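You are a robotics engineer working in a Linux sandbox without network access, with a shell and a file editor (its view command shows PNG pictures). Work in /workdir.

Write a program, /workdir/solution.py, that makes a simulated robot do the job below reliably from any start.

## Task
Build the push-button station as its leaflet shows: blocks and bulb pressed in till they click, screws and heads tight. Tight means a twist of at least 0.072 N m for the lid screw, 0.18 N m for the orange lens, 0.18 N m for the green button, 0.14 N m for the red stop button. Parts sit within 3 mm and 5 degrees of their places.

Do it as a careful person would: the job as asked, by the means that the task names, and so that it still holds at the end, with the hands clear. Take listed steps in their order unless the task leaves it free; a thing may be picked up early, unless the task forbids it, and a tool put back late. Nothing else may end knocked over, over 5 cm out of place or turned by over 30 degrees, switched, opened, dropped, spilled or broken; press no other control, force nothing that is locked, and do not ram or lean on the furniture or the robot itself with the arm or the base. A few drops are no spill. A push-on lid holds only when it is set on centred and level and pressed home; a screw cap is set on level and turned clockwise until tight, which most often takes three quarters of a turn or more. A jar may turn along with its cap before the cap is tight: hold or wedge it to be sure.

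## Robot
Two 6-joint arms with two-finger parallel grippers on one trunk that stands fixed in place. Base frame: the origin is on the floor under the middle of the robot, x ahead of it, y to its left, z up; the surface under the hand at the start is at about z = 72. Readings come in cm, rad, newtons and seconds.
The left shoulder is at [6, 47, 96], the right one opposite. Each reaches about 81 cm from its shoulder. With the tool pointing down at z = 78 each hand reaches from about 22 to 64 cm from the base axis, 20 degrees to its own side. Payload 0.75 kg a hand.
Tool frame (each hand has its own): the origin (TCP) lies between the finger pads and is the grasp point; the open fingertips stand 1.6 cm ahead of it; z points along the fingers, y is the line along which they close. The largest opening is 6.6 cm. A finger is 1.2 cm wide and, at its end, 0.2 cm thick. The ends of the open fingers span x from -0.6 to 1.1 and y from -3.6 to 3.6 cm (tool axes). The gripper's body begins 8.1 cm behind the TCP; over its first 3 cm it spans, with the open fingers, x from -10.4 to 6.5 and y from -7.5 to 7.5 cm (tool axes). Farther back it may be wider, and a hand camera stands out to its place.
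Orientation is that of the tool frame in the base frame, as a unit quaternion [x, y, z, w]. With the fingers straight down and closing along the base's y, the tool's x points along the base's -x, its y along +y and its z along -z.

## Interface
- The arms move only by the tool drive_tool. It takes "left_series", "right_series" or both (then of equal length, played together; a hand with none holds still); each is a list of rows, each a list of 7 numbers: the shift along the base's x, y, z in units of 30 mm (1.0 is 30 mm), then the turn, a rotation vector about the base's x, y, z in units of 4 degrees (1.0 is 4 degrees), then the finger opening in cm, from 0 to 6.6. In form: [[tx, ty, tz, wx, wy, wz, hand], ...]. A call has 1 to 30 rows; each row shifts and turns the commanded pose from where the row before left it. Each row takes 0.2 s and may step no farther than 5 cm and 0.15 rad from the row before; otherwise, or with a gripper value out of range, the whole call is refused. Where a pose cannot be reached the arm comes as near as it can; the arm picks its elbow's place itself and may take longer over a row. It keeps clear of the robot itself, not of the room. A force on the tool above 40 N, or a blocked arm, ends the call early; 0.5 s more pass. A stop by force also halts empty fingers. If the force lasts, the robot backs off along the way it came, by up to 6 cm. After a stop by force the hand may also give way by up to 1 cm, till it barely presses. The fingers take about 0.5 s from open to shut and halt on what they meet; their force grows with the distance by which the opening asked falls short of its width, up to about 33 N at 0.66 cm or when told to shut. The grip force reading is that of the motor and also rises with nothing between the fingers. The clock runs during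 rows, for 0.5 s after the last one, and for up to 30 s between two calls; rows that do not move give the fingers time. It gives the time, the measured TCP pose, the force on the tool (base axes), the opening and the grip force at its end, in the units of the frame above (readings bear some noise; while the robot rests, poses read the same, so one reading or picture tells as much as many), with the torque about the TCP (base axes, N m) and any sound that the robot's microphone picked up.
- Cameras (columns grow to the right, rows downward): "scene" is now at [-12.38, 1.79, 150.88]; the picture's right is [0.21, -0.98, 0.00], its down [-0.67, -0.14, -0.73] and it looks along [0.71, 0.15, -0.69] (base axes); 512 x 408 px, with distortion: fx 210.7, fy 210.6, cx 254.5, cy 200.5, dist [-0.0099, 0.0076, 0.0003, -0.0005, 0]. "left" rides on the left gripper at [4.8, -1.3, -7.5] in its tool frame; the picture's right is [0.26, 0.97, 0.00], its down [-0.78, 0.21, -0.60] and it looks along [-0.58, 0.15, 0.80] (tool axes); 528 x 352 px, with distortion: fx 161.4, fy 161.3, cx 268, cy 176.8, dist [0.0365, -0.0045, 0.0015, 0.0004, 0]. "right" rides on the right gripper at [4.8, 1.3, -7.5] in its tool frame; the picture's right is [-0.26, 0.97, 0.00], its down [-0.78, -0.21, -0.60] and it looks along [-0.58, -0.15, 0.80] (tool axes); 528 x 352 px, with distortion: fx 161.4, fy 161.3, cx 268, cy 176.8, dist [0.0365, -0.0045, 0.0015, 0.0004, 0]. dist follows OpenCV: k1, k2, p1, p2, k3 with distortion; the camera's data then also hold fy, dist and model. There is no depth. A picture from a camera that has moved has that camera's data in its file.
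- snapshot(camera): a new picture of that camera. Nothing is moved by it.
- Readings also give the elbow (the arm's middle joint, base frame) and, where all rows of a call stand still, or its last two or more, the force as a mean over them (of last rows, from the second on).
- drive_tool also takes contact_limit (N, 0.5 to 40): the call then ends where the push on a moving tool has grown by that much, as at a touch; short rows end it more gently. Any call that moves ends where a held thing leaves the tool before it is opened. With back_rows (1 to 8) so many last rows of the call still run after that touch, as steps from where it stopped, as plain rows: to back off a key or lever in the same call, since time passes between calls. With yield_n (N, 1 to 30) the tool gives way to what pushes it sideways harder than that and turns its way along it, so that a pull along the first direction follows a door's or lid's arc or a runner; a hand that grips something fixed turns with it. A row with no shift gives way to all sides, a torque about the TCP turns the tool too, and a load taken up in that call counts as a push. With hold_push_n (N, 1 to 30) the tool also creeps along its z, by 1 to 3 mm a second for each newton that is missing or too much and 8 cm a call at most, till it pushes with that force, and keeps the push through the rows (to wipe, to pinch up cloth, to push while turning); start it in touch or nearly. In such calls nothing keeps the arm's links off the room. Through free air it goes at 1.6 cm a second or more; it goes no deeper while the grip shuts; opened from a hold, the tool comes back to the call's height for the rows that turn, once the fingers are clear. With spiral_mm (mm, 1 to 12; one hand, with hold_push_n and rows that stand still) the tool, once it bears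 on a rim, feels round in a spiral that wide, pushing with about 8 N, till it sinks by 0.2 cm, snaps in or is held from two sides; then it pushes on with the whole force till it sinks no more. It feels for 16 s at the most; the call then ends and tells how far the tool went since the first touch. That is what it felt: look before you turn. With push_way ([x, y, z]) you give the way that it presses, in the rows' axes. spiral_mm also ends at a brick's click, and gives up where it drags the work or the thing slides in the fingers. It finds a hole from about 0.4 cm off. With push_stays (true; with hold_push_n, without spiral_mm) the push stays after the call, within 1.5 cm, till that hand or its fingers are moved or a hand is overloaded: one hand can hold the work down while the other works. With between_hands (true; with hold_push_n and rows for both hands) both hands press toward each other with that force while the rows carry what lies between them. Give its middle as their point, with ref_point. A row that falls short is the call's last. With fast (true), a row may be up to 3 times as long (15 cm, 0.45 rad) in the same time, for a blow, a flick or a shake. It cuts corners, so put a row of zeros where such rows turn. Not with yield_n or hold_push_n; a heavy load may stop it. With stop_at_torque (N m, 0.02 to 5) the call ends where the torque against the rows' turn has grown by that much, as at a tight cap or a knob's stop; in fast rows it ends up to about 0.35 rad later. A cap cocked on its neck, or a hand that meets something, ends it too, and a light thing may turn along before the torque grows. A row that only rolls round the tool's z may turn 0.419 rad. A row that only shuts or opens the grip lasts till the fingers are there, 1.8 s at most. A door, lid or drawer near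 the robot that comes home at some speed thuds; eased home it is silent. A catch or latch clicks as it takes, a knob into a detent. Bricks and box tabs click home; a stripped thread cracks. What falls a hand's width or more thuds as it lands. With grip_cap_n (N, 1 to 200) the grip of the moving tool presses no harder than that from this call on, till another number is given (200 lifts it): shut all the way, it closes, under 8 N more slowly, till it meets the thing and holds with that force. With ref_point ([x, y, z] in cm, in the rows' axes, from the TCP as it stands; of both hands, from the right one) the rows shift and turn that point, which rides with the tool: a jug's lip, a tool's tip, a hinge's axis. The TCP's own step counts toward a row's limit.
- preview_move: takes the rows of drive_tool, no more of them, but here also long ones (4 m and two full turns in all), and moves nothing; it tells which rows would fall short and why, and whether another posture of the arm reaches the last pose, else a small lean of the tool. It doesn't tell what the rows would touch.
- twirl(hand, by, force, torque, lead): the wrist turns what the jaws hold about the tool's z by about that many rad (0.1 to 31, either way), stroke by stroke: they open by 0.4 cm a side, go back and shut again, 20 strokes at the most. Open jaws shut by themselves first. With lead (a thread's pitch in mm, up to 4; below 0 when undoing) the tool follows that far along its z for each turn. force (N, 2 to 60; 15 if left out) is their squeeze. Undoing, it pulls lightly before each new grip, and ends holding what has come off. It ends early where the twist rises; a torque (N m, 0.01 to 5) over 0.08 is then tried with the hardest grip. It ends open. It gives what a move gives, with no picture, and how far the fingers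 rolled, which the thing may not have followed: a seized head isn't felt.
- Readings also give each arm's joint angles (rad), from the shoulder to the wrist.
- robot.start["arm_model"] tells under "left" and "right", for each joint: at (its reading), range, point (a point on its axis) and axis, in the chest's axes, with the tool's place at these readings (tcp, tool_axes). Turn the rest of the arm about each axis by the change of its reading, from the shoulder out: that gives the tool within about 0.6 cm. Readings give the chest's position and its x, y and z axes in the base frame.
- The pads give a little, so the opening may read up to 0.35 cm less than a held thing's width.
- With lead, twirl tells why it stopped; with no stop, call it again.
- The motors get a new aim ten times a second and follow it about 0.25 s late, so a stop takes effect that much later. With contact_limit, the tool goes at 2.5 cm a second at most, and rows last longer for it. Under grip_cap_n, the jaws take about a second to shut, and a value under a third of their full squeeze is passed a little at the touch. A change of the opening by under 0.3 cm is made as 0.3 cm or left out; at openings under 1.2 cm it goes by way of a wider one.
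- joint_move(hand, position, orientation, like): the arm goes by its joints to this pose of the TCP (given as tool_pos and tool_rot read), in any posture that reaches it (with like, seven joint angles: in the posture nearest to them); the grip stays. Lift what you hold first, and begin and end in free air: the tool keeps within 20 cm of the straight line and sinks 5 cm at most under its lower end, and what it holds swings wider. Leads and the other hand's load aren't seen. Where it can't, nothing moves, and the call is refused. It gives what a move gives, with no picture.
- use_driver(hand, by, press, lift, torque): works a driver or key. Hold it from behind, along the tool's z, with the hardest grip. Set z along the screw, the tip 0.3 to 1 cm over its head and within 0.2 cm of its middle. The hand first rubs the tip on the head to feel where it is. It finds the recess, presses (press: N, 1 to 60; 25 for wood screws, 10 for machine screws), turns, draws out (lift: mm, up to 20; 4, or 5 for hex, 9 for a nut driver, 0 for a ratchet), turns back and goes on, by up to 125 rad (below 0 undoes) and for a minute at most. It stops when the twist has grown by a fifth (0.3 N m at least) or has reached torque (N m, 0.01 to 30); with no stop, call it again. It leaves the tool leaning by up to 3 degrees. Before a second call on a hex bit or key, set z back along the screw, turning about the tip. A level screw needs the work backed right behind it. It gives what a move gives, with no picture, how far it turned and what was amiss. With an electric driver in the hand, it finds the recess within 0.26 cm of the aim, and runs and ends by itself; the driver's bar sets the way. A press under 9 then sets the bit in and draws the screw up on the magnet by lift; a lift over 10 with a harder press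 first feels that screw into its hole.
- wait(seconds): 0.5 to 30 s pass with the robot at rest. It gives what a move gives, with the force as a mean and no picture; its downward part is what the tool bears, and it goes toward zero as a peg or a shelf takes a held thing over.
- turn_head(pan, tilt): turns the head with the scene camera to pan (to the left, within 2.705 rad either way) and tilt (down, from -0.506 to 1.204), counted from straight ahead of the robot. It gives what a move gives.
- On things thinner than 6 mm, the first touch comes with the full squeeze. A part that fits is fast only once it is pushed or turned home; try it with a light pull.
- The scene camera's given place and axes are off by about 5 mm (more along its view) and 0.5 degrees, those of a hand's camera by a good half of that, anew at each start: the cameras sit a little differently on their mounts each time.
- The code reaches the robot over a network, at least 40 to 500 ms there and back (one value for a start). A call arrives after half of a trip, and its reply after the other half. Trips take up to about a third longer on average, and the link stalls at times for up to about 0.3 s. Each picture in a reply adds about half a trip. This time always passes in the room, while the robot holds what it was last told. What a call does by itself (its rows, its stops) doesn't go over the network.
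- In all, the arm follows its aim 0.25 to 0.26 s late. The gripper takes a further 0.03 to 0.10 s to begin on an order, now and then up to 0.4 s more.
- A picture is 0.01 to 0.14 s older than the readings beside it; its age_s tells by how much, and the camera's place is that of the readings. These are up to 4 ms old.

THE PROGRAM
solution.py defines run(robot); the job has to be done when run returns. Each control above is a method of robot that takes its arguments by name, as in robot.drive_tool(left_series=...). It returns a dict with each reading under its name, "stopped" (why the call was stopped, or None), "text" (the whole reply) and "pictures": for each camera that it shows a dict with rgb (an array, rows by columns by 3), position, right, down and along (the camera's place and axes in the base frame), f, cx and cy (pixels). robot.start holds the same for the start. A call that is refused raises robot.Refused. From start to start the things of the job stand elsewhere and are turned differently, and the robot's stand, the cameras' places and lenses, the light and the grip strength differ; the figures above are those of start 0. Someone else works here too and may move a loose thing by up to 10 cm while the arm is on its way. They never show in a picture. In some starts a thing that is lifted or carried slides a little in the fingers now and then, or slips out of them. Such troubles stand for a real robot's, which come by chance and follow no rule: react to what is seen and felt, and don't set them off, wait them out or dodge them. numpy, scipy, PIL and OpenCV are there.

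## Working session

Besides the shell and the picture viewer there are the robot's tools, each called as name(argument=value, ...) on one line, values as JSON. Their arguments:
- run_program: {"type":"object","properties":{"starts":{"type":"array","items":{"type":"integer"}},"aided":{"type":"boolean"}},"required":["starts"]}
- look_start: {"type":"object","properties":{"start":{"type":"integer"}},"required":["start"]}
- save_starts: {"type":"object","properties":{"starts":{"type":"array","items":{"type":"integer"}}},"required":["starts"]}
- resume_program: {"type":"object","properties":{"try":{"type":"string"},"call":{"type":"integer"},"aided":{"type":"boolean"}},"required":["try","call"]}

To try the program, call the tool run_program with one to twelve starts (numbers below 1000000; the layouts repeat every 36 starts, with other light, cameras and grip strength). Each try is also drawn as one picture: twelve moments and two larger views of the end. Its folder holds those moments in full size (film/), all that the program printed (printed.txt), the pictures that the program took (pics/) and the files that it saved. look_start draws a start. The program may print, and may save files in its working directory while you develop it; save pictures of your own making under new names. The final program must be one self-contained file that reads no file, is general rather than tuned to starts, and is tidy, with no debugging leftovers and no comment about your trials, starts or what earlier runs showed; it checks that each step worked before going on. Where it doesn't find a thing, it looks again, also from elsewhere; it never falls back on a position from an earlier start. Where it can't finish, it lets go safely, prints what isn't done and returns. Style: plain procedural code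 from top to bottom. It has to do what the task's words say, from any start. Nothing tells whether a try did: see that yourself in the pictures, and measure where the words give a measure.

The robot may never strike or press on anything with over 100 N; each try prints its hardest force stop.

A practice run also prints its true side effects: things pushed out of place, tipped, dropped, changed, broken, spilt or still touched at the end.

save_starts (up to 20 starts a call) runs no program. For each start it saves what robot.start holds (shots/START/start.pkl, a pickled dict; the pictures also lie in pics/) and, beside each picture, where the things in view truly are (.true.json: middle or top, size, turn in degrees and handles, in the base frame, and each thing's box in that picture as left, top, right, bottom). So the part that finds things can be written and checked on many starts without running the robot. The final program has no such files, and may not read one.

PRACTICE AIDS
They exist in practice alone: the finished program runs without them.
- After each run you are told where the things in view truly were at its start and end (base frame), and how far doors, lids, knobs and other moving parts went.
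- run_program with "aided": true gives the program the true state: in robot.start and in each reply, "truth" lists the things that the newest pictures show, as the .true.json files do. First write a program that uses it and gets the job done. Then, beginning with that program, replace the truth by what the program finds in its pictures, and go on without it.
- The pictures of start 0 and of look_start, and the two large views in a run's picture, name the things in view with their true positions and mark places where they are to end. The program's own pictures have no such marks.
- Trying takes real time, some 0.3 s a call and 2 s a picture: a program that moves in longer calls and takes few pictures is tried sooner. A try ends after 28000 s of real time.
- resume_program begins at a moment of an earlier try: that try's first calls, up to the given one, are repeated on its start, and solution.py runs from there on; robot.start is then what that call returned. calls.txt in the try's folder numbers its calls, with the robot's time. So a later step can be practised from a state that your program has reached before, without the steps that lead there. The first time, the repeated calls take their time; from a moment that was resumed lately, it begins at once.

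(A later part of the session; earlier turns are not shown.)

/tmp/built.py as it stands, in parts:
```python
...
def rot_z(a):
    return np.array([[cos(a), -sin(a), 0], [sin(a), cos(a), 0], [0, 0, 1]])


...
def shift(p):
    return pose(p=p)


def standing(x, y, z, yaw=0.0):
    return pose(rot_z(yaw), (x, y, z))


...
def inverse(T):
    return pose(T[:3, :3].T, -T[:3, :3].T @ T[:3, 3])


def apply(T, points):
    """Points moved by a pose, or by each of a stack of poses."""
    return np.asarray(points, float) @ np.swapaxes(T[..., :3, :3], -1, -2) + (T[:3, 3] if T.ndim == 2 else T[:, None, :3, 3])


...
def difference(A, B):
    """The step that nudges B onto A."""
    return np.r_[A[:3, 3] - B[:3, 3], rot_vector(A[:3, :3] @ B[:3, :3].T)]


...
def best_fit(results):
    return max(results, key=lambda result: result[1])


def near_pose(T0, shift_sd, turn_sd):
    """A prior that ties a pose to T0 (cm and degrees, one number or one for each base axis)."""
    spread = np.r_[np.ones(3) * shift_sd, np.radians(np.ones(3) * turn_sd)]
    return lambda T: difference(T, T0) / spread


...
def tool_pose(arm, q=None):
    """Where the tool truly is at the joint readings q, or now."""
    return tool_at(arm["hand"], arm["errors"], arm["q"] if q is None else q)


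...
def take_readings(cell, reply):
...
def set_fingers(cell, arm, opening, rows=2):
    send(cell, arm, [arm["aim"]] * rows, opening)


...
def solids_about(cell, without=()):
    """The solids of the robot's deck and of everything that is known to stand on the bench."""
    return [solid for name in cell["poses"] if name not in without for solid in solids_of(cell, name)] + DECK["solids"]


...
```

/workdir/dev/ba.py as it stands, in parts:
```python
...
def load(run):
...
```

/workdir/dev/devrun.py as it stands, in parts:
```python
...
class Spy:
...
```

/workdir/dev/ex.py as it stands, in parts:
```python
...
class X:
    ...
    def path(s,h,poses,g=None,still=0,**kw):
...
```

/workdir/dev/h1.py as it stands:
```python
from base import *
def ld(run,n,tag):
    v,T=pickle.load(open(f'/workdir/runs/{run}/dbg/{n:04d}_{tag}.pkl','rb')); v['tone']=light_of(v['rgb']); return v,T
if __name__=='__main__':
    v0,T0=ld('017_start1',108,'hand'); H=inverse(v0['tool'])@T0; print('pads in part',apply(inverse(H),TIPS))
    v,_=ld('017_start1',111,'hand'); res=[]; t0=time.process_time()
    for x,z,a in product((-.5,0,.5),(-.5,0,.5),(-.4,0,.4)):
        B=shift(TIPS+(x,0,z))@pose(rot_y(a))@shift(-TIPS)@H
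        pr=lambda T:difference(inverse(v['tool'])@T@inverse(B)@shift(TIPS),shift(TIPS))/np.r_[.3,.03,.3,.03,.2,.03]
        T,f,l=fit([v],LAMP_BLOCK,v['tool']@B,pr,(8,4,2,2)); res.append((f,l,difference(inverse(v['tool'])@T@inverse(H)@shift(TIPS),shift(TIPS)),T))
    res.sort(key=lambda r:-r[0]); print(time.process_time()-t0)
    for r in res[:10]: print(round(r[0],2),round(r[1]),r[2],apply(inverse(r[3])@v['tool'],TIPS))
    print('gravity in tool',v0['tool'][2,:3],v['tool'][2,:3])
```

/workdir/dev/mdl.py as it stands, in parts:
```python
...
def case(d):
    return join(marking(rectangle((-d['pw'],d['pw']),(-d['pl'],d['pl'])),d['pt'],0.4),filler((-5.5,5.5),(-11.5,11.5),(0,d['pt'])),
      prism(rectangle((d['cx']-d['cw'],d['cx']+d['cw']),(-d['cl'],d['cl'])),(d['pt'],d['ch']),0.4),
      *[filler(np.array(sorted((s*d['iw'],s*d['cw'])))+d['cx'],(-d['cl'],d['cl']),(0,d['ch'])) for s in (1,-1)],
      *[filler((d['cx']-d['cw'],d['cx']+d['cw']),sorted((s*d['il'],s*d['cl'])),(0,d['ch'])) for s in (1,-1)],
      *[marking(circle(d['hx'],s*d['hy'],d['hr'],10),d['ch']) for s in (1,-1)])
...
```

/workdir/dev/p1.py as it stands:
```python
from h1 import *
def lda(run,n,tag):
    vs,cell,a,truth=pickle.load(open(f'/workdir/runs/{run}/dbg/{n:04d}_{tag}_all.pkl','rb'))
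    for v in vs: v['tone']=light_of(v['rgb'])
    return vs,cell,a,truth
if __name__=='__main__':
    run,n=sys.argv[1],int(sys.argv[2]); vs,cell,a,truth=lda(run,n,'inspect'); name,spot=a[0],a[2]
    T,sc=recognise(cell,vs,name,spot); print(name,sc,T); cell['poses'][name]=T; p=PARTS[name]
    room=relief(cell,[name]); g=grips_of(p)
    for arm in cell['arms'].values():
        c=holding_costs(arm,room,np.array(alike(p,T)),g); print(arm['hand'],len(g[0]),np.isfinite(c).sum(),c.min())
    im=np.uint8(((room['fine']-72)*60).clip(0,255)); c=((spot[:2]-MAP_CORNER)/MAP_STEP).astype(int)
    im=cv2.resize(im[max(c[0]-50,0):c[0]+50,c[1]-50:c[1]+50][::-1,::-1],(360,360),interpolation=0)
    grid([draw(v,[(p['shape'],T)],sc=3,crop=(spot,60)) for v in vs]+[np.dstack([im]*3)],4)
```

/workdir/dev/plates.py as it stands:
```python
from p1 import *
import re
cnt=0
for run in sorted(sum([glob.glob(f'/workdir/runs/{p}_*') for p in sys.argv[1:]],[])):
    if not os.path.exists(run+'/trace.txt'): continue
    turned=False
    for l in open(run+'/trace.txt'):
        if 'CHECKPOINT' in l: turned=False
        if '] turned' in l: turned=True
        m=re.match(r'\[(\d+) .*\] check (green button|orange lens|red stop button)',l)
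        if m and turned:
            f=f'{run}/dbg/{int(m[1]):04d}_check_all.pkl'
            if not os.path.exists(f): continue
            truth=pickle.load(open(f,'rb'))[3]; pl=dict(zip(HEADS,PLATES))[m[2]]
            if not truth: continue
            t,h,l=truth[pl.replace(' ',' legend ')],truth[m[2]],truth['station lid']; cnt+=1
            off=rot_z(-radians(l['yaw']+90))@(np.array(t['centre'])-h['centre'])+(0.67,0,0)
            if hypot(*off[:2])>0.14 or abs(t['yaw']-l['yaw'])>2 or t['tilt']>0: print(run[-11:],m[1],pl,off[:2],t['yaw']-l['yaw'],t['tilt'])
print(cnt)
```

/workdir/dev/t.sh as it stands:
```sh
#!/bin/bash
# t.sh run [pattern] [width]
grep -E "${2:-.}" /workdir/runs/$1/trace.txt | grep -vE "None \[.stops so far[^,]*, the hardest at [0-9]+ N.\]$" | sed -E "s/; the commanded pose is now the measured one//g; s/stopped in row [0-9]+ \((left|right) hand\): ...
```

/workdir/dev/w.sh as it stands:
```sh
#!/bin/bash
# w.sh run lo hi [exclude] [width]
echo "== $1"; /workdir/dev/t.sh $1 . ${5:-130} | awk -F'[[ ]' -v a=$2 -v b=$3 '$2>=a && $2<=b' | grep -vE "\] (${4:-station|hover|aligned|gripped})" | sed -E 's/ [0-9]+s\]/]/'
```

```bash
cd /workdir; cat runs/058_start78/printed.txt | cut -c1-260; echo ----; cat runs/059_start78/printed.txt | cut -c1-260; echo; dev/w.sh 050_start78 1560 1720 "xx" 170; cd dev; python plates.py '04?' '05?'
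```

```text
[{'name': 'red legend plate', 'centre': [36.4, -16.4, 79.7], 'size': [3.1, 4.5, 0.9], 'yaw': -89.0, 'tilt': 0, 'foot_top_z': [79.3, 80.2]}]
start [('red lege', [36.4, -16.4, 79.7], -89.0, 0), ('red stop', [37.1, -16.4, 81.1], -132.0, 0), ('station ', [37.1, -11.8, 78.3], -90.0, 0)] [ 36.7   -16.712  81.153] [-2.6  0.1  2.5]
opened [('red lege', [36.4, -16.4, 79.7], -89.0, 0), ('red stop', [37.1, -16.4, 81.1], -132.0, 0), ('station ', [37.1, -11.8, 78.3], -90.0, 0)] [ 36.664 -16.749  81.154] [-0.61 -0.5   0.74]
lifted [('red lege', [36.4, -16.4, 79.7], -89.0, 0), ('red stop', [37.1, -16.4, 81.1], -132.0, 0), ('station ', [37.1, -11.8, 78.3], -90.0, 0)] [ 36.368 -17.094  83.147] [ 0.4 -0.3 -2.1]
back [('red lege', [36.4, -16.4, 79.7], -89.0, 0), ('red stop', [37.1, -16.4, 81.1], -132.0, 0), ('station ', [37.1, -11.8, 78.3], -90.0, 0)] [ 36.637 -16.929  84.795] [-1.4 -2.7  0.3]
----
start 2898 [([36.5, -16.8, 79.7], -88.0), ([37.1, -16.4, 81.1], -132.0)] [ 36.786 -16.626  81.161] [ 0.4   0.84 -0.24]
lifted 2899 [([36.5, -16.8, 79.7], -88.0), ([37.1, -16.4, 81.1], -132.0)] [ 36.568 -16.84   83.844] [ 0.1  0.6 -1.2]
2 2902 [([36.5, -16.8, 79.7], -88.0), ([37.1, -16.4, 81.1], -132.0)] [ 36.577 -16.739  84.407] [-1.3  0.2 -1.4]
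1 2906 [([36.5, -16.8, 79.7], -88.0), ([37.1, -16.4, 81.1], -132.0)] [ 36.672 -16.881  84.71 ] [-1.2 -1.4 -0.3]
0 2910 [([36.5, -16.8, 79.7], -88.0), ([37.1, -16.4, 81.1], -132.0)] [ 36.735 -16.971  84.473] [-1.4 -1.1  1.2]
-1 2914 [([36.5, -16.8, 79.7], -88.0), ([37.1, -16.4, 81.1], -132.0)] [ 36.726 -16.968  84.251] [1.2 1.5 0.4]
-2 2917 [([36.5, -16.8, 79.7], -88.0), ([37.1, -16.4, 81.1], -132.0)] [ 36.945 -16.9    84.11 ] [ 1.6  2.1 -0.5]
-2.8 2921 [([36.5, -16.8, 79.7], -88.0), ([37.1, -16.4, 81.1], -132.0)] [ 36.756 -16.797  84.091] [ 1.   1.8 -0.7]

== 050_start78
[1561] station .717 [-.005 -.017 .09 -.007 -.002 .003]
[1567] gripped [.002 -.022 .048] [-.04 .71 3.94] 2.84
[1568] the torque grew by the amount asked [' the torque grew by the amount asked']
[1569] turned orange lens .225 .091 -.23 [-.3 -.9 .] 2.84 [(80.8, 24.0)]
[1579] station .766 [-.016 .011 .042 -.003 .003 -.001]
[1579] station .701 [-.009 .003 .004 -.005 .003 -.]
[1579] station .683 [.028 -.03 .165 -.008 .005 .004]
[1579] check orange lens .77 [.03 .035 -.018 .014 -.014 .016]
[1585] station .757 [-.016 .012 .027 -.003 .004 .001]
[1585] station .76 [.043 .025 .027 -.002 .001 -.001]
[1585] station .658 [.025 -.009 .159 -.006 .005 .004]
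[1585] check white plate .728 [.047 .018 .179 .024 -.065 .006]
[1585] CHECKPOINT screw the red stop button on tight cpu 117 real 3300
[1591] station .721 [-.074 .006 .083 . .003 .002]
[1591] station .819 [-.005 -.05 .063 -.004 .001 .002]
[1591] station .768 [.015 -.02 .108 -.005 -.004 -.003]
[1591] check red plate .753 [.016 .033 .007 .007 .004 .01]
[1597] inspect red stop button .747 [44.586 -31.641 74.536]
[1597] PLAN red stop button right True 3.76 [-.001 .002 -1.] [. . -1.]
[1599] hover .922 [-.038 . .037 -. .007 .004]
[1604] grip 3.62 3.76 [-.041 -.123 .044 .006 -.002 -.002]
[1606] hand .76 [-.009 -.02 .035 .008 -.001 .] 3.62
[1608] hand .753 [-.037 .003 .064 .008 -.061 -.001] 3.62
[1608] station .781 [-.019 .03 .094 -.003 .001 -.001]
[1610] hand .719 [.004 .007 .008 -.015 .021 .001] 3.62
[1610] station .695 [-.031 .004 .087 -.003 -.003 .001]
[1612] aligned red stop button 0 [.032 .011 .916 -. .001 -.]
[1614] lower .428 [.044 .038 .372 . .001 .002] [.7 .7 1.]
[1620] hand .73 [-.002 -.003 -.025 -.003 -.016 .001] 3.62
[1620] station .812 [.038 .018 .018 -.004 . .]
[1620] settled red stop button [.033 .026 .261 .014 -.012 -.001] [-3.5 -3. 14.1]
[1629] station .689 [-.02 -.017 .068 -.001 .001 -.002]
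[1629] station .721 [-.028 -.042 .06 -.005 .001 .002]
[1629] station .794 [.054 .01 .093 -.002 -.002 -.005]
[1629] check red stop button .731 [.03 .025 .297 .002 -.003 .01]
[1631] station .739 [-.071 .013 .068 -.001 -.002 .002]
[1636] gripped [.015 .023 .062] [-.12 -.28 2.48] 3.62
[1638] turned red stop button .112 inf .05 [-1.8 -1.1 2.6] 3.62 [(81.1, -42.0)]
[1644] station .756 [-.001 -.005 .088 -.001 -.002 .]
[1650] gripped [.01 .023 .012] [.19 .39 2.28] 3.64
[1652] turned red stop button .112 inf .06 [. .5 3.7] 3.64 [(81.0, -2.0)]
[1658] station .768 [.02 -.027 .109 -.001 -.003 -.001]
[1664] gripped [-.077 .04 .101] [-.33 .39 2.75] 3.62
[1665] the torque grew by the amount asked [' the torque grew by the amount asked']
[1666] turned red stop button .112 1.34 -.16 [1.1 .6 1.1] 3.62 [(81.0, -79.0)]
[1672] station .736 [.008 -.086 .101 -.002 -.003 -.002]
[1678] gripped [-.066 .034 .05] [1.09 .42 5.54] 3.6
[1679] the torque grew by the amount asked [' the torque grew by the amount asked']
[1680] turned red stop button .175 .33 -.27 [-1.1 -.7 -.4] 3.6 [(81.0, 264.0)]
[1690] station .689 [-.085 .021 .063 -.002 .001 -.]
[1690] station .705 [-.039 -.008 .096 -.002 -.001 .004]
[1690] station .765 [.005 -.007 .099 -.003 -.002 -.003]
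[1690] check red stop button .772 [-.025 -.047 .004 -.021 .016 .008]
[1696] station .695 [-.083 .025 .06 -. .001 .004]
[1696] station .786 [-.059 .008 .075 -.001 .001 .005]
[1696] station .76 [-.001 .026 .086 -.004 -.004 -.001]
[1696] check red plate .524 [.024 .004 .191 .065 -.069 .032]
[1696] CHECKPOINT slide the case to the middle cpu 125 real 3579
[1699] station .706 [-.04 .003 .019 -.003 .003 -.004]
[1714] casegrip left .064 5.8 [-.008 -.345 -.939] [.05 -.034 .061 .003 -.007 -.012]
[1715] slide 9.386 [.755 1.266 -.004 .015 -.003 .015] [.528 .886 . . . .01] [1.4 -9. -3.6] .002
[1716] slide 8.045 [.317 .423 -.013 .014 .001 .015] [.75 1.182 . . . .021] [2.4 -9.1 -5.2] .011
[1717] slide 6.704 [.067 .31 -.026 .015 -.001 .008] [.797 1.399 . . . .026] [1.1 -8.9 -3.6] .024
[1718] slide 5.363 [-.099 -.043 -.048 .014 .002 -.004] [.727 1.368 . . . .024] [1.8 -9.6 -5.3] .046
[1719] slide 4.023 [-.213 -.152 -.041 .016 .002 -.011] [.579 1.262 . . . .016] [1.7 -8.2 -5.5] .038
[1720] slide 2.682 [-.272 -.024 -.038 .013 .006 -.006] [.388 1.245 . . . .012] [3.2 -8.6 -4.6] .036
040_start28 1377 black plate [0.07 0.1 ] -13.0 3
041_start16 1554 red plate [0.37 0.5 ] -55.0 3
042_start16 1595 red plate [0.47 0.5 ] -64.0 3
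046_start56 1606 white plate [-0.132 -0.086] 0.0 0
048_start58 1439 black plate [0.701 0.599] 262.0 0
048_start59 1736 black plate [-0.127  0.07 ] -1.0 0
048_start60 1350 black plate [-0.13  0.1 ] -2.0 0
049_start20 1468 black plate [0.07 0.01] 1.0 4
050_start77 1597 red plate [-0.03   0.024] -8.0 3
050_start78 1690 red plate [ 0.07 -0.4 ] 1.0 1
055_start77 1898 red plate [0.039 0.039] -6.0 3
057_start86 2140 red plate [ 0.056 -0.379] -1.0 1
159
```

```bash
cd /workdir; cat > solution.py <<'E'
import sys; sys.path.insert(0,'/workdir/dev')
from devrun import *
import devrun,base
def run(robot):
    cell=pickle.load(open('/workdir/runs/050_start78/dbg/1629_check_all.pkl','rb'))[1]; r=cell['robot']=Spy(robot,1639); take_readings(cell,robot.start)
    arm=cell['arms']['right']; name='red stop button'; cell['fitted'][name]=shift(PARTS[name]['place'])
    def show(tag):
        r.snapshot(camera='right'); t={t['name']:t for t in r.last['truth']}
        print(tag,round(r.clock,1),[(t[n]['centre'],t[n]['yaw']) for n in ('red legend plate',name) if n in t],apply(tool_pose(arm),TIPS),arm['force'],arm['gap'],tool_pose(arm)[:3,1])
    print(robot.start['text']); print([(t['name'],t['centre']) for t in robot.start.get('truth',[])])
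    arm['aim']=arm['q']+sag('right',arm['q']); arm['opening']=4.96
    show('start'); set_fingers(cell,arm,4.96,3); print(r.last['text']); show('opened')
E
```

```text
(no output)
```

resume_program(try="050_start78", call=1639, aided=true)

```text
start 78: the program ran to its end; ended at 2898 s after 3 calls; force stops 0; side effects: none; picture: runs/060_start78/film.png
truly, at the start (base frame, cm): station lid middle [34.2, 8.2, 74.8], turned 104.0 degrees; white legend plate middle [58.2, 35.7, 73.4], turned -179.0 degrees; black legend plate middle [33.6, 21.9, 73.3], turned 130.0 degrees; red legend plate middle [46.3, 38.3, 72.9], turned 88.0 degrees; white lamp block middle [30.0, -11.0, 73.8], turned 126.0 degrees; green switch block middle [58.6, 14.0, 73.8], turned 77.0 degrees; red switch block middle [61.2, 9.6, 73.8], turned -8.0 degrees; pilot bulb middle [31.0, -5.6, 73.5], turned -25.0 degrees; lid screw middle [47.3, -16.8, 74.9], turned -90.0 degrees; lid screw middle [47.3, -21.2, 74.9], turned -90.0 degrees; orange lens middle [40.4, -15.4, 74.2], turned -74.0 degrees; green button middle [30.9, -26.9, 73.8], turned 63.0 degrees; red stop button middle [31.9, -18.2, 74.3], turned -168.0 degrees; red screwdriver middle [55.3, -24.5, 74.4], turned 90.0 degrees; button kit board middle [46.3, 0.0, 73.6], turned -90.0 degrees; station case middle [50.3, 0.0, 74.8], turned -90.0 degrees
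truly, at the end (base frame, cm): station lid middle [37.1, -11.8, 78.3], turned -90.0 degrees; white legend plate middle [36.4, -7.3, 79.7], turned -90.0 degrees; black legend plate middle [36.4, -11.8, 79.7], turned -89.0 degrees; red legend plate middle [36.4, -16.4, 79.7], turned -89.0 degrees; lid screw middle [37.1, -19.7, 77.7], turned -95.0 degrees; orange lens middle [37.1, -7.2, 80.8], turned -65.0 degrees; green button middle [37.1, -11.8, 80.4], turned 38.0 degrees; red stop button middle [37.1, -16.4, 81.1], turned -132.0 degrees; station case middle [37.1, -11.9, 74.8], turned -90.0 degrees; button kit board middle [46.3, -0.2, 73.6], turned -90.0 degrees; red screwdriver middle [55.5, -24.6, 74.4], turned 90.0 degrees
clock: 2896.1
left_tool_pos: [37.75, 46.62, 100.25]
left_tool_rot: [-0.01, 0.996, 0.001, 0.09]
left_wrist_force: [0.6, 0.2, -1.1]
left_moment: [0.0, -0.04, -0.04]
left_finger_gap: 6.6
left_gripper_force: 0.1
left_joint angles: [0.016, -0.23, 0.0, 2.025, -0.007, 1.168, 0.04]
left_elbow: [5.0, 47.0, 126.59]
right_tool_pos: [36.79, -16.06, 82.87]
right_tool_rot: [0.84, 0.542, 0.018, -0.021]
right_wrist_force: [-0.3, 0.7, 1.7]
right_moment: [-0.09, -0.07, -0.01]
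right_finger_gap: 3.62
right_gripper_force: 32.3
right_joint angles: [0.773, 0.452, 0.0, 1.745, 0.045, 0.901, 2.74]
right_elbow: [19.2, -34.11, 120.39]
right joints allow a turn about the tool's z of: [0.175, -5.76]
chest position: [-0.01, -0.01, 96.01]
chest axes: [[1.0, 0.0, 0.0001], [0.0, 1.0, 0.0], [-0.0001, 0.0, 1.0]]
head pan, tilt: [0.002, 0.901]
[('station lid', [37.1, -11.8, 78.3]), ('white legend plate', [36.4, -7.3, 79.7]), ('black legend plate', [36.4, -11.8, 79.7]), ('red legend plate', [36.4, -16.4, 79.7]), ('orange lens', [37.1, -7.2, 80.8]), ('green button', [37.1, -11.8, 80.4]), ('red stop button', [37.1, -16.4, 81.1]), ('station case', [37.1, -11.9, 74.8]), ('button kit board', [46.3, -0.2, 73.6]), ('red screwdriver', [55.5, -24.6, 74.4])]
start 2896.1 [([36.4, -16.4, 79.7], -89.0), ([37.1, -16.4, 81.1], -132.0)] [ 36.721 -16.734  81.156] [-0.3  0.7  1.7] 3.62 [ 0.903 -0.429  0.002]
clock: 2897.7
left_tool_pos: [37.75, 46.62, 100.25]
left_tool_rot: [-0.01, 0.996, 0.001, 0.09]
left_wrist_force: [0.0, -0.5, 0.0]
left_mean force: [0.08, 0.18, 0.01]
left_moment: [-0.02, -0.03, 0.0]
left_finger_gap: 6.6
left_gripper_force: 0.1
left_joint angles: [0.016, -0.23, 0.0, 2.025, -0.007, 1.168, 0.04]
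left_elbow: [5.0, 47.0, 126.59]
right_tool_pos: [36.84, -15.95, 82.88]
right_tool_rot: [0.84, 0.542, 0.021, -0.022]
right_wrist_force: [1.2, 1.3, 0.2]
right_mean force: [0.77, 1.16, -0.44]
right_moment: [0.0, 0.03, -0.01]
right_finger_gap: 4.92
right_gripper_force: 0.0
right_joint angles: [0.773, 0.452, 0.0, 1.745, 0.045, 0.895, 2.74]
right_elbow: [19.2, -34.11, 120.39]
right joints allow a turn about the tool's z of: [0.175, -5.76]
chest position: [-0.0, -0.01, 96.01]
chest axes: [[1.0, 0.0, 0.0], [0.0, 1.0, 0.0], [0.0, 0.0, 1.0]]
head pan, tilt: [0.002, 0.901]
opened 2897.7 [([36.4, -16.4, 79.7], -89.0), ([37.1, -16.4, 81.1], -132.0)] [ 36.785 -16.619  81.161] [ 0.77  1.16 -0.44] 4.92 [ 0.903 -0.429  0.004]
```

```bash
cd /workdir; cat dev/p1.py | head -30; cat src/30_vision.py | sed -n 60,166p
```

```text
from h1 import *
def lda(run,n,tag):
    vs,cell,a,truth=pickle.load(open(f'/workdir/runs/{run}/dbg/{n:04d}_{tag}_all.pkl','rb'))
    for v in vs: v['tone']=light_of(v['rgb'])
    return vs,cell,a,truth
if __name__=='__main__':
    run,n=sys.argv[1],int(sys.argv[2]); vs,cell,a,truth=lda(run,n,'inspect'); name,spot=a[0],a[2]
    T,sc=recognise(cell,vs,name,spot); print(name,sc,T); cell['poses'][name]=T; p=PARTS[name]
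    room=relief(cell,[name]); g=grips_of(p)
    for arm in cell['arms'].values():
        c=holding_costs(arm,room,np.array(alike(p,T)),g); print(arm['hand'],len(g[0]),np.isfinite(c).sum(),c.min())
    im=np.uint8(((room['fine']-72)*60).clip(0,255)); c=((spot[:2]-MAP_CORNER)/MAP_STEP).astype(int)
    im=cv2.resize(im[max(c[0]-50,0):c[0]+50,c[1]-50:c[1]+50][::-1,::-1],(360,360),interpolation=0)
    grid([draw(v,[(p['shape'],T)],sc=3,crop=(spot,60)) for v in vs]+[np.dstack([im]*3)],4)
    return shares


def hidden(eye, points, solids, inset=0.02):
    """Which points lie behind or inside one of the solids."""
    return first_hit(eye, points, solids, inset) < 1


def sample(image, pixels):
    return cv2.remap(image, pixels.astype(np.float32), None, cv2.INTER_LINEAR, borderMode=cv2.BORDER_REPLICATE)


def visible_edges(view, shape, T, others=()):
    """Numbers of the edge rows that the camera can see when the shape is at T."""
    edges, eye = shape["edges"], apply(inverse(T), view["camera"][:3, 3])
    sight = eye - edges[:, :3]
    first, second = (sight * edges[:, 6:9]).sum(1) > 0, (sight * edges[:, 9:12]).sum(1) > 0
    keep = np.flatnonzero((first != second) | (first & (edges[:, 12] > 0)))
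    keep = keep[in_picture(view, *project(view, apply(T, edges[keep, :3])))]
    keep = keep[~hidden(eye, edges[keep, :3], shape["solids"])]
    return keep[~hidden(view["camera"][:3, 3], apply(T, edges[keep, :3]), view["solids"] + list(others))]


def edge_pixels(view, edges, T):
    """For edge rows: points, pixels, normals in the picture, and the length in pixels that each stands for."""
    points = apply(T, edges[:, :3])
    pixels = project(view, points)[0]
    along = (project(view, points + 0.01 * edges[:, 3:6] @ T[:3, :3].T)[0] - pixels) / 0.01
    return points, pixels, unit(along[:, ::-1] * (1, -1)), np.linalg.norm(along, axis=1) * edges[:, 13]


def edge_candidates(view, pixels, normals, reach):
    """Offsets along the normals, and strengths (0 to 1), of the three clearest steps in colour near each pixel."""
    steps = np.arange(-reach - 1.5, reach + 1.6, 0.5)
    line = pixels[:, None] + steps[None, :, None] * normals[:, None]
    aside = (normals[:, ::-1] * (1, -1))[:, None]
    strips = [sample(view["tone"], line + k * aside) for k in (-1, 0, 1)]
    profile = sum(strips) / 3
    across = np.linalg.norm(profile[:, 4:] + profile[:, 3:-1] - profile[:, 1:-3] - profile[:, :-4], axis=2) / 3
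    along = np.linalg.norm(strips[2] - strips[0], axis=2)[:, 3:-3] / 2
    before, here, after = across[:, :-2], across[:, 1:-1], across[:, 2:]
    contrast = np.maximum(here - 1.2 * along, 0) * 20 / (profile[:, 3:-3].mean(2) + 2) ** 0.75
    peaks = np.where((here > before) & (here >= after), contrast, 0)
    best = np.argsort(-peaks, axis=1)[:, :3]
    offsets = steps[3:-3] + 0.25 * (after - before) / np.maximum(2 * here - before - after, 1e-6)
    strength = np.take_along_axis(peaks, best, 1)
    return np.take_along_axis(offsets, best, 1).clip(-99, 99), strength ** 2 / (strength ** 2 + 3.0 ** 2)


def pixel_gradient(view, points, pixels, normals):
    """How far each pixel moves along its normal for a shift of its point."""
    return np.stack([((project(view, points + 0.01 * axis)[0] - pixels) * normals).sum(1) / 0.01
                     for axis in np.eye(3)], axis=1)


def edge_evidence(view, shape, T, reach, others=()):
    """For each visible edge: how it moves in the picture as T is nudged, the steps in colour near it, its weight."""
    edges = shape["edges"][visible_edges(view, shape, T, others)]
    if not len(edges):
        return np.zeros((0, 6)), np.zeros((0, 3)), np.zeros((0, 3)), np.zeros(0)
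    points, pixels, normals, spans = edge_pixels(view, edges, T)
    gradient = pixel_gradient(view, points, pixels, normals)
    slopes = np.c_[gradient, np.cross(points - T[:3, 3], gradient)]
    return (slopes, *edge_candidates(view, pixels, normals, reach), np.minimum(spans, 6))


def best_step(evidence, known, pull, reach):
    """The step that best explains the evidence and the prior residuals; the share of edges found; their length."""
    slopes, offsets, strengths, weights = map(np.concatenate, zip(*evidence))
    step = np.zeros(slopes.shape[1])
    for width in np.geomspace(0.7 * reach, max(0.2 * reach, 0.5), 6):
        match = strengths * np.exp(-0.5 * ((offsets - (slopes @ step)[:, None]) / width) ** 2)
        share = match / (match.sum(1, keepdims=True) + 0.15) * (weights / (6 * width ** 2))[:, None]
        normal = (slopes.T * share.sum(1)) @ slopes + pull.T @ pull + 1e-3 * np.eye(len(step))
        step = np.linalg.solve(normal, slopes.T @ (share * offsets).sum(1) - pull.T @ known)
    match = strengths * np.exp(-0.5 * ((offsets - (slopes @ step)[:, None]) / 0.7) ** 2)
    return step, match.max(1) @ weights / (weights.sum() + 1e-9), weights.sum()


def fit(views, shape, T, prior, reaches=(6, 3, 2), others=()):
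    """Moves a shape from T onto the edges in the views.

    prior(T) gives residuals, in standard deviations, for what else is known about the pose.
    Returns the pose, the share of the visible edges that were found, and their length in pixels.
    """
    for reach in reaches:
        known = prior(T)
        pull = np.stack([(prior(nudge(T, 1e-4 * axis)) - known) / 1e-4 for axis in np.eye(6)], axis=1)
        evidence = [edge_evidence(view, shape, T, reach, others) for view in views]
        step, found, length = best_step(evidence, known, pull, reach)
        T = nudge(T, step)
    return T, found, length


def best_fit(results):
    return max(results, key=lambda result: result[1])


def near_pose(T0, shift_sd, turn_sd):
    """A prior that ties a pose to T0 (cm and degrees, one number or one for each base axis)."""
    spread = np.r_[np.ones(3) * shift_sd, np.radians(np.ones(3) * turn_sd)]
    return lambda T: difference(T, T0) / spread


def edges_found(views, shape, T, others=()):
    """The share of a shape's edges that show where they would be at T."""
    return fit(views, shape, T, near_pose(T, 0.03, 0.3), (2,), others)[1]
```

```bash
cd /workdir/dev; cat > k1.py <<'E'
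from p1 import *
import re
def cases(pats):
  for run in sorted(sum([glob.glob(f'/workdir/runs/{p}_*') for p in pats],[])):
    if not os.path.exists(run+'/trace.txt'): continue
    turned=False
    for l in open(run+'/trace.txt'):
        if 'CHECKPOINT' in l or 'SETBACK' in l: turned=False
        if '] turned' in l: turned=True
        m=re.match(r'\[(\d+) .*\] check (\w+ plate)',l)
        if m and turned: yield os.path.basename(run),int(m[1]),m[2]
if __name__=='__main__':
  ims=[]
  for run,n,name in cases(sys.argv[1:]):
    vs,cell,a,truth=lda(run,n,'check'); place=shift(PARTS[name]['place']); case=cell['poses']['case']; T=case@place
    others=solids_about(cell,[name])
    starts=[T@standing(0,y,0,radians(yaw)) for y,yaw in [(-.4,0),(.4,0),(-.2,0),(.2,0)]+[(0,k) for k in range(0,360,10)]]
    fits=[fit(vs,PLATE,s,near_pose(s,0.05,(1.5,1.5,4)),(r,3,2,2),others) for s in starts for r in (3,6)]
    usual=np.median([f[2] for f in fits]); sc=[(f[0],f[1]*min(f[2]/(usual+1),1)**.5) for f in fits]
    B,s=best_fit(sc); off=difference(inverse(case)@B,place); lab=apply(inverse(T)@B,(-2.33,0,0.84))-(-2.33,0,0.84)
    h=dict(zip(PLATES,HEADS))[name]; t,hh,l=truth[name.replace(' ',' legend ')],truth[h],truth['station lid']
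    tr=rot_z(-radians(l['yaw']+90))@(np.array(t['centre'])-hh['centre'])+(0.67,0,0)
    print(run,n,name[:5],'%.2f'%s,'nom %.2f'%max(sc[8][1],sc[9][1]),lab.round(2),'%.1f'%np.degrees(off[5]),'| true',tr[:2].round(2),t['yaw']-l['yaw'],t['tilt'])
E
time python k1.py 050 055 057
```

```text
050_start72 1447 black 0.53 nom 0.53 [ 0.01 -0.   -0.  ] 0.6 | true [0.07 0.  ] 1.0 0
050_start72 1561 white 0.70 nom 0.70 [-0.02 -0.04  0.03] 1.0 | true [-0.03 -0.09] 0.0 0
050_start72 1689 red p 0.58 nom 0.57 [ 0.02 -0.03 -0.02] -1.0 | true [0.07 0.  ] 0.0 0
050_start73 1358 black 0.64 nom 0.64 [ 0.   -0.09  0.  ] 0.6 | true [0.07 0.01] 1.0 0
050_start73 1477 white 0.78 nom 0.77 [-0.04  0.02 -0.  ] -1.5 | true [-0.03  0.04] -1.0 0
050_start73 1599 red p 0.65 nom 0.65 [ 0.03  0.02 -0.02] -0.7 | true [ 0.07 -0.07] 0.0 0
050_start75 1449 black 0.61 nom 0.61 [-0.01 -0.06  0.02] 0.9 | true [-0.13  0.01] 1.0 0
050_start75 1562 white 0.71 nom 0.71 [0.   0.03 0.01] -0.7 | true [-0.03  0.02] -1.0 0
050_start75 1678 red p 0.61 nom 0.61 [-0.02 -0.02  0.  ] 0.2 | true [-0.03  0.01] 1.0 0
050_start77 1383 black 0.48 nom 0.48 [-0.    0.03 -0.02] -0.6 | true [0.07 0.01] 0.0 0
050_start77 1502 white 0.69 nom 0.69 [-0.03  0.03  0.02] -0.5 | true [-0.03  0.04] 0.0 0
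050_start77 1603 red p 0.48 nom 0.48 [0.   0.28 0.11] -8.3 | true [-0.03  0.02] -8.0 3
050_start78 1468 black 0.57 nom 0.57 [-0.03 -0.06  0.01] -0.1 | true [-0.03 -0.01] 1.0 0
050_start78 1585 white 0.72 nom 0.72 [ 0.   -0.01  0.02] 0.4 | true [-0.03 -0.1 ] 0.0 0
050_start78 1696 red p 0.62 nom 0.51 [ 0.01 -0.45 -0.05] 0.6 | true [ 0.07 -0.4 ] 1.0 1
050_start79 1231 black 0.53 nom 0.53 [ 0.   -0.07  0.02] 0.1 | true [-0.03 -0.01] 1.0 0
050_start79 1344 white 0.76 nom 0.76 [-0.04  0.04  0.01] -2.1 | true [-0.03  0.  ] -1.0 0
050_start79 1457 red p 0.56 nom 0.56 [-0.01  0.07 -0.  ] -1.8 | true [-0.03  0.  ] 0.0 0
050_start80 1309 black 0.56 nom 0.56 [-0.01 -0.11  0.05] 0.6 | true [-0.03 -0.08] 1.0 0
050_start80 1425 white 0.71 nom 0.71 [ 0.01 -0.01  0.02] -0.7 | true [-0.03  0.04] -1.0 0
050_start80 1539 red p 0.58 nom 0.58 [-0.01 -0.03  0.01] -0.4 | true [-0.03  0.02] 2.0 0
050_start83 1709 black 0.58 nom 0.57 [-0.   -0.    0.03] 2.4 | true [-0.03  0.  ] 1.0 0
050_start83 1820 white 0.73 nom 0.73 [0.02 0.04 0.01] -0.6 | true [0.07 0.1 ] 0.0 0
050_start83 1933 red p 0.62 nom 0.62 [ 0.   -0.04 -0.02] 0.1 | true [ 0.07 -0.11] 1.0 0
055_start77 1907 red p 0.46 nom 0.45 [-0.02  0.24 -0.  ] -6.6 | true [0.04 0.04] -6.0 3
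057_start86 1783 black 0.55 nom 0.54 [ 0.05 -0.02  0.01] -1.4 | true [-0.03 -0.09] -1.0 0
057_start86 2017 white 0.77 nom 0.77 [-0.03 -0.02  0.02] 0.2 | true [-0.03  0.02] 1.0 0
057_start86 2149 red p 0.63 nom 0.48 [ 0.02 -0.36 -0.05] -1.3 | true [ 0.06 -0.38] -1.0 1
057_start87 1657 black 0.59 nom 0.59 [-0.01 -0.06  0.01] 1.2 | true [-0.03 -0.02] 1.0 0
057_start87 1787 white 0.74 nom 0.74 [ 0.02  0.02 -0.  ] -0.8 | true [0.07 0.08] 0.0 0
057_start87 1916 red p 0.58 nom 0.58 [ 0.02  0.04 -0.  ] -1.3 | true [ 0.07 -0.03] -1.0 0
057_start88 1460 black 0.50 nom 0.50 [ 0.01 -0.09  0.03] 0.7 | true [-0.03  0.01] 2.0 0
057_start88 1590 white 0.72 nom 0.72 [-0.01  0.01  0.02] -0.1 | true [0.07 0.02] 0.0 0
057_start88 1724 red p 0.57 nom 0.57 [ 0.01 -0.   -0.02] -0.5 | true [0.07 0.01] 0.0 0
057_start90 1746 black 0.57 nom 0.57 [ 0.02 -0.12  0.01] 1.0 | true [-0.03 -0.06] 1.0 0
057_start90 1913 white 0.73 nom 0.73 [0.   0.04 0.01] -0.5 | true [0.07 0.06] -1.0 0
057_start90 2051 red p 0.57 nom 0.57 [ 0.01  0.05 -0.02] -1.2 | true [0.07 0.04] -1.0 0
057_start91 1784 black 0.49 nom 0.49 [-0.01 -0.04  0.01] 0.7 | true [-0.03  0.09] 1.0 0
057_start91 1917 white 0.70 nom 0.70 [ 0.02 -0.01  0.03] 0.4 | true [ 0.07 -0.1 ] 1.0 0
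057_start91 2053 red p 0.54 nom 0.54 [-0.   -0.04 -0.03] 0.3 | true [-0.03 -0.01] 1.0 0
057_start92 1522 black 0.61 nom 0.60 [-0.04  0.04  0.01] -1.5 | true [-0.13  0.01] -1.0 0
057_start92 1658 white 0.74 nom 0.73 [0.02 0.05 0.04] -0.5 | true [0.07 0.03] -2.0 0
057_start92 1798 red p 0.63 nom 0.63 [ 0.01  0.03 -0.  ] -0.7 | true [-0.03  0.02] 0.0 0
057_start93 1525 black 0.60 nom 0.60 [ 0.03 -0.08  0.03] 0.1 | true [-0.03 -0.09] 1.0 0
057_start93 1667 white 0.73 nom 0.72 [ 0.01 -0.03  0.05] 1.3 | true [ 0.07 -0.08] 1.0 0
057_start93 1803 red p 0.61 nom 0.61 [ 0.03 -0.03 -0.02] 0.1 | true [ 0.07 -0.1 ] 0.0 0
057_start94 1776 black 0.61 nom 0.61 [-0.02 -0.08  0.03] 0.6 | true [-0.04 -0.04] 1.0 0
057_start94 1907 white 0.77 nom 0.76 [-0.01  0.02  0.01] 0.1 | true [0.07 0.06] 0.0 0
057_start94 2038 red p 0.65 nom 0.65 [ 0.01  0.02 -0.02] -0.4 | true [0.07 0.05] 1.0 0
057_start95 1463 black 0.54 nom 0.54 [ 0.02 -0.11  0.03] 1.0 | true [0.07 0.02] 1.0 0
057_start95 1592 white 0.76 nom 0.76 [ 0.02 -0.02  0.04] 0.8 | true [0.07 0.03] 1.0 0
057_start95 1731 red p 0.63 nom 0.60 [0.01 0.01 0.02] -0.3 | true [0.07 0.02] -1.0 0
real	2m11.453s
user	2m11.184s
sys	0m0.131s
```

```bash
cd /workdir; ls -d runs/05[1-6]*; dev/w.sh 050_start77 1540 1760 "station|hover|aligned" 150 | head -70
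```

```text
runs/051_start74
runs/052_start74
runs/053_start82
runs/054_start83
runs/055_start77
runs/056_start78
== 050_start77
[1547] check red stop button .653 [-.072 -.062 .332 -.023 .025 -.008]
[1557] gripped [-.086 .039 .149] [.63 .13 1.43] 3.65
[1559] turned red stop button .112 inf .06 [-1.7 -1.4 7.] 3.65 [(81.1, -6.0)]
[1571] gripped [-.138 .015 .073] [-.08 -.3 1.8] 3.64
[1572] the torque grew by the amount asked [' the torque grew by the amount asked']
[1573] turned red stop button .112 4.804 -.6 [-.4 .9 -.6] 3.65 [(81.1, 83.0)]
[1585] gripped [.055 .016 .016] [.32 -1.38 5.88] 3.65
[1586] the torque grew by the amount asked [' the torque grew by the amount asked']
[1587] turned red stop button .175 .034 -.53 [-.4 .4 -.3] 3.65 [(81.1, 83.0)]
[1597] check red stop button .677 [-.079 -.093 .087 -.035 .04 .005]
[1603] check red plate .477 [-.047 -.031 .045 .031 .028 -.148]
[1612] gripped [-.013 -.013 .042] [-.67 .19 7.41] 3.65
[1613] the held thing left the tool [' the held thing left the tool']
[1614] turned red stop button 1 inf .01 [.7 .5 .7] .0 [(81.2, 83.0)]
[1620] SETBACK the case is not where it was
[1684] survey .105
[1690] SETBACK the case was not found
[1750] survey .108
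[1756] SETBACK the case was not found
```

```bash
cd /workdir; for r in 054_start77 055_start77 056_start77; do [ -d runs/$r ] && dev/w.sh $r 0 3000 "station|hover|aligned|gripped|hand|the torque" 130 | head -40; done
```

```text
== 055_start77
[1616] turned red stop button 2 inf -.82 [.3 2.8 14.] 3.63 [(81.1, 83.0)]
[1631] turned red stop button 2 inf -.79 [1. 2. 13.] 3.63 [(81.1, 84.0)]
[1646] turned red stop button 2 inf -.8 [1.2 2.7 15.1] 3.63 [(81.1, 84.0)]
[1660] the held thing left the tool [' the held thing left the tool']
[1661] turned red stop button 1 inf .03 [.2 -.6 .] .0 [(81.3, 84.0)]
[1667] SETBACK the case is not where it was
[1667] CHECKPOINT screw the red stop button on tight cpu 3 real 2905
[1759] survey .118
[1851] survey .62
[1860] check red stop button .654 [-.077 .083 .077 .041 .04 .012]
[1871] turned red stop button .112 .022 -.34 [.4 1.4 .4] 3.64 [(81.1, 84.0)]
[1886] turned red stop button .175 .026 -.46 [.2 .1 -2.8] 3.64 [(81.1, 84.0)]
[1898] check red stop button .634 [-.067 .109 .089 .055 .029 .007]
[1907] check red plate .461 [-.026 -.004 -.008 .027 -.004 -.11]
[1907] CHECKPOINT slide the case to the middle cpu 19 real 3168
[1925] casegrip right .052 5.8 [-.065 .161 -.985] [-.014 -.052 -.081 -.005 .002 -.011]
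[1926] slide 6.791 [.727 -.607 -.018 .006 -.001 -.044] [.509 -.425 . . . -.03] [-7. -1.1 -1.7] .03
[1927] slide 5.432 [.121 .289 -.033 .009 -.007 -.003] [.593 -.223 . . . -.033] [-8.8 -5.7 2.8] .045
[1928] slide 4.074 [-.548 .725 -.012 .01 -.002 .023] [.21 .285 . . . -.017] [-6.5 -8. 2.6] .024
[1929] slide 2.716 [-.853 .65 -.031 .008 -.003 .031] [-.387 .74 . . . .005] [-3.9 -8.8 -1.2] .043
[1930] slide 1.358 [-.533 .15 -.013 .008 .001 .019] [-.76 .844 . . . .018] [. -6.3 -1.3] .025
[1931] slide .0 [-.133 .151 -.03 .005 .003 .008] [-.853 .95 . . . .024] [-.6 -6.8 -.6] .042
[1935] slid [.145 -.233 .015 -.002 .003 -.01] [.051 .563 . . . -.002]
[1935] CHECKPOINT push the case back cpu 20 real 3214
[1953] casegrip right .024 5.8 [. .173 -.985] [-.008 -.04 -.082 -.009 -. -.008]
[1954] slide 10.698 [.088 .331 -.016 .009 -.003 -.015] [.061 .232 . . . -.011] [-7.4 -8.3 .3] .052
[1955] slide 9.36 [.493 -.451 -.017 .01 -.003 -.013] [.406 -.084 . . . -.019] [-8.9 -5.2 .7] .053
[1956] slide 8.023 [.569 -.734 -.011 .007 -.002 -.019] [.805 -.598 . . . -.032] [-6.8 -4.2 -2.7] .047
[1957] slide 6.686 [.156 -.335 -.024 .001 -. -.002] [.914 -.832 . . . -.034] [-4.7 -.8 -4.7] .06
[1958] slide 5.349 [.161 -.224 -.039 .004 -.002 -.018] [1.027 -.989 . . . -.047] [-8.9 -3.3 -1.9] .075
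[1959] slide 4.012 [.069 -.082 -.074 .001 -.003 .006] [1.075 -1.046 . . . -.043] [-7.9 -2.1 -2.9] .11
[1960] slide 2.674 [.033 -.016 -.054 .006 -.002 -.003] [1.098 -1.057 . . . -.045] [-9.3 -3.3 -1.7] .09
[1961] slide 1.337 [-.072 -.012 -.062 .002 -.004 -.] [1.048 -1.066 . . . -.045] [-9. -3.2 -2.7] .097
[1962] slide .0 [-.222 .076 -.081 .004 . .016] [.892 -1.012 . . . -.034] [-8.2 -3.1 -3.3] .117
[1966] slid [.286 -.09 .078 -.002 .002 -.01] [.044 -.409 . . . .002]
[1970] CHECKPOINT end cpu 21 real 3280
```

```bash
cd /workdir; sed -n '/turning with the fingers/,/moving the station/p' /tmp/solution_043.py > /tmp/a.txt; diff /tmp/a.txt src/86_tightening.py; grep -n "^HEADS" /tmp/solution_043.py; for r in 040 043 044 045 046 047 048 049 050 057; do echo $r $(grep -l "turned red stop" runs/${r}_*/trace.txt 2>/dev/null | wc -l); done; dev/w.sh 057_start86 2020 2150 "station|hover|aligned|the torque" 130;  dev/w.sh 050_start77 1503 1548 "station|hover|aligned|the torque" 130
```

```text
25a26
>     debug("gripped", cell, apply(inverse(T) @ tool_pose(arm), TIPS) - TIPS, arm["force"], arm["gap"])
26a28
>     debug("turned", cell, name, torque, turned, arm["moment"][2], arm["force"], arm["gap"], spy=arm)
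80,82d81
< 
< 
< # ---------------------------------------------------------------- moving the station
374:HEADS = {"green button": (0.18, 0.95, 3.0), "orange lens": (0.18, 1.0, 2.96), "red stop button": (0.14, 1.85, 3.76)}
040 4
043 0
044 0
045 0
046 2
047 0
048 9
049 7
050 8
057 9
== 057_start86
[2026] check red plate .768 [.025 .013 .016 .008 .012 -.019]
[2035] inspect red stop button .803 [44.187 -34.018 74.287]
[2035] PLAN red stop button right True 3.76 [-.001 -. -1.] [. . -1.]
[2044] grip 3.64 3.76 [-.019 -.107 -.046 .005 -.002 .004]
[2046] hand .759 [.001 -.008 .08 .007 -.004 -.] 3.64
[2049] hand .674 [-.047 -.013 .061 -.018 -.052 -.] 3.64
[2051] hand .646 [.012 .009 -.015 -.001 .019 .] 3.64
[2056] lower .43 [.109 .042 .37 .006 -.006 .004] [.6 -.2 1.2]
[2059] hand .723 [-.017 -.01 .016 -.01 -.011 .] 3.64
[2059] settled red stop button [.086 .031 .247 .025 -.026 .006] [2.9 -.5 3.1]
[2071] check red stop button .75 [.105 .042 .295 .027 -.049 -.004]
[2080] gripped [-.016 .036 .087] [.47 .62 8.57] 3.64
[2082] turned red stop button .112 inf .1 [-.1 1.6 -.2] 3.64 [(81.1, 33.0)]
[2095] gripped [-.065 -.009 .04] [.52 -.99 7.83] 3.61
[2097] turned red stop button .112 inf .06 [-1.8 -2. 5.9] 3.61 [(81.0, 73.0)]
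[2111] gripped [.067 -.002 .103] [.8 -.92 6.84] 3.64
[2113] turned red stop button .112 1.202 -.2 [.9 -.5 .2] 3.64 [(81.0, 5.0)]
[2126] gripped [-.043 -.038 .006] [-.97 .11 7.65] 3.64
[2128] turned red stop button .175 .061 -.26 [-.4 -.4 1.9] 3.64 [(81.0, 2.0)]
[2140] check red stop button .814 [-.052 -.053 -.003 -.023 .026 -.]
[2149] check red plate .543 [.057 -.276 .371 .003 -.146 .022]
[2149] CHECKPOINT slide the case to the middle cpu 132 real 4175
== 050_start77
[1508] check red plate .703 [.001 .023 -.024 .02 .019 -.014]
[1514] inspect red stop button .672 [32.928 -39.844 74.318]
[1514] PLAN red stop button right True 3.76 [-.167 -.049 -.985] [-.116 -.129 -.985]
[1522] grip 3.65 3.76 [.017 -.135 -.173 -.003 .004 .002]
[1524] hand .701 [-.019 -.012 .013 -.017 -.013 -.004] 3.65
[1526] hand .723 [-.014 .011 .038 -.002 -.006 .001] 3.65
[1528] hand .683 [.029 -.001 -.024 .002 .012 .002] 3.65
[1533] lower .443 [-.061 -.023 .357 .001 .002 -.003] [1.2 -1.1 1.6]
[1538] hand .741 [.006 -.008 -.013 -.002 .013 -.001] 3.65
[1538] settled red stop button [-.037 -.026 .315 -.007 .008 -.001] [-.1 -1. 14.9]
[1547] check red stop button .653 [-.072 -.062 .332 -.023 .025 -.008]
```

```bash
cd /workdir; cat dev/ed.py; cat dev/mm.py; dev/w.sh 057_start85 440 560 "station|hover" 150
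```

```text
import re,glob
def _f(a):
    fs=[f for f in sorted(glob.glob('/workdir/src/*.py')) if a in open(f).read()]; assert len(fs)==1,(a,fs); return fs[0]
def sub(a,b):
    f=_f(a); s=open(f).read(); assert s.count(a)==1,(a,s.count(a)); open(f,'w').write(s.replace(a,b))
def fn(name,new):
    f=_f('\ndef '+name+'('); s=open(f).read(); i=s.index('\ndef '+name+'(')+1; j=i+re.search(r'\n\n\n(?=\S)|\Z',s[i:]).start()
    open(f,'w').write((s[:i]+new.strip('\n')+s[j:] if new else s[:i]+s[j:].lstrip('\n')).rstrip('\n')+'\n')
import sys,glob,cv2,numpy as np
from base import grid
sz=int(sys.argv[1]); ims=[]
for spec in sys.argv[2:]:
    run,lo,hi,tags=spec.split(':'); tags=tags.split(',')
    for f in sorted(glob.glob(f'/workdir/runs/{run}/dbg/*.png')):
        if int(lo)<=int(f.split('/')[-1][:4])<=int(hi) and f.split('_')[-1][:-4] in tags:
            im=cv2.resize(cv2.imread(f),(sz,sz),interpolation=cv2.INTER_AREA); cv2.putText(im,run[4:],(4,sz-6),0,0.45,(0,255,0),1); ims.append(im)
grid(ims[:30],min(len(ims),1500//sz))
== 057_start85
[446] check lid .811 [.23 -.003 .197 . .074 .003]
[457] check lid .702 [.228 .044 .197 -.006 .074 .001]
[457] SETBACK the lid does not sit in its place
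[470] inspect lid .723 [49.667 5.333 78.481]
[470] PLAN lid left True 2.18 [.277 -.001 -.961] [.342 -.003 -.94]
[482] grip 2.07 2.18 [.15 .091 -.051 -.005 -.008 -.006]
[484] hand .796 [-.045 -.001 .027 -.001 -.002 -.] 2.07
[487] hand .825 [-.003 -.002 .002 -. .001 -.] 2.07
[489] hand .826 [-. .001 -.001 . -.001 -.] 2.07
[494] aligned lid 0 [.014 -.072 .746 -.002 -.001 -.005]
[496] lower -.143 [.205 -.148 .533 -.005 -.009 -.007] [-.3 -.6 3.1]
[500] hand .819 [-.002 -.001 .001 .003 -.006 -.008] 2.07
[502] hand .829 [. .001 -.001 . -. .] 2.07
[510] aligned lid 1 [.033 .086 .678 -.008 -.008 -.002]
[511] lower -.245 [.227 -.068 .635 -.014 -.016 -.004] [-.8 1.1 5.2]
[512] ['the left tool went since the first touch: [-.12, .38, -.12]']
[512] felt [.028 .396 .547 -. -.001 -.021] [-.69 .73 3.51]
[516] hand .141 [-.056 .03 .178 .016 .024 -.028] 2.07
[519] hand .187 [.166 -.032 -.068 -.029 -.035 -.023] 2.07
[522] hand .152 [-.217 -.037 -.061 .001 -.05 .023] 2.07
[525] hand .157 [.008 .058 .082 .022 .131 .014] 2.07
[525] SETBACK the lid has slid in the fingers
[527] hand .161 [.011 -.017 -.069 -.017 -.086 -.021] 2.07
```

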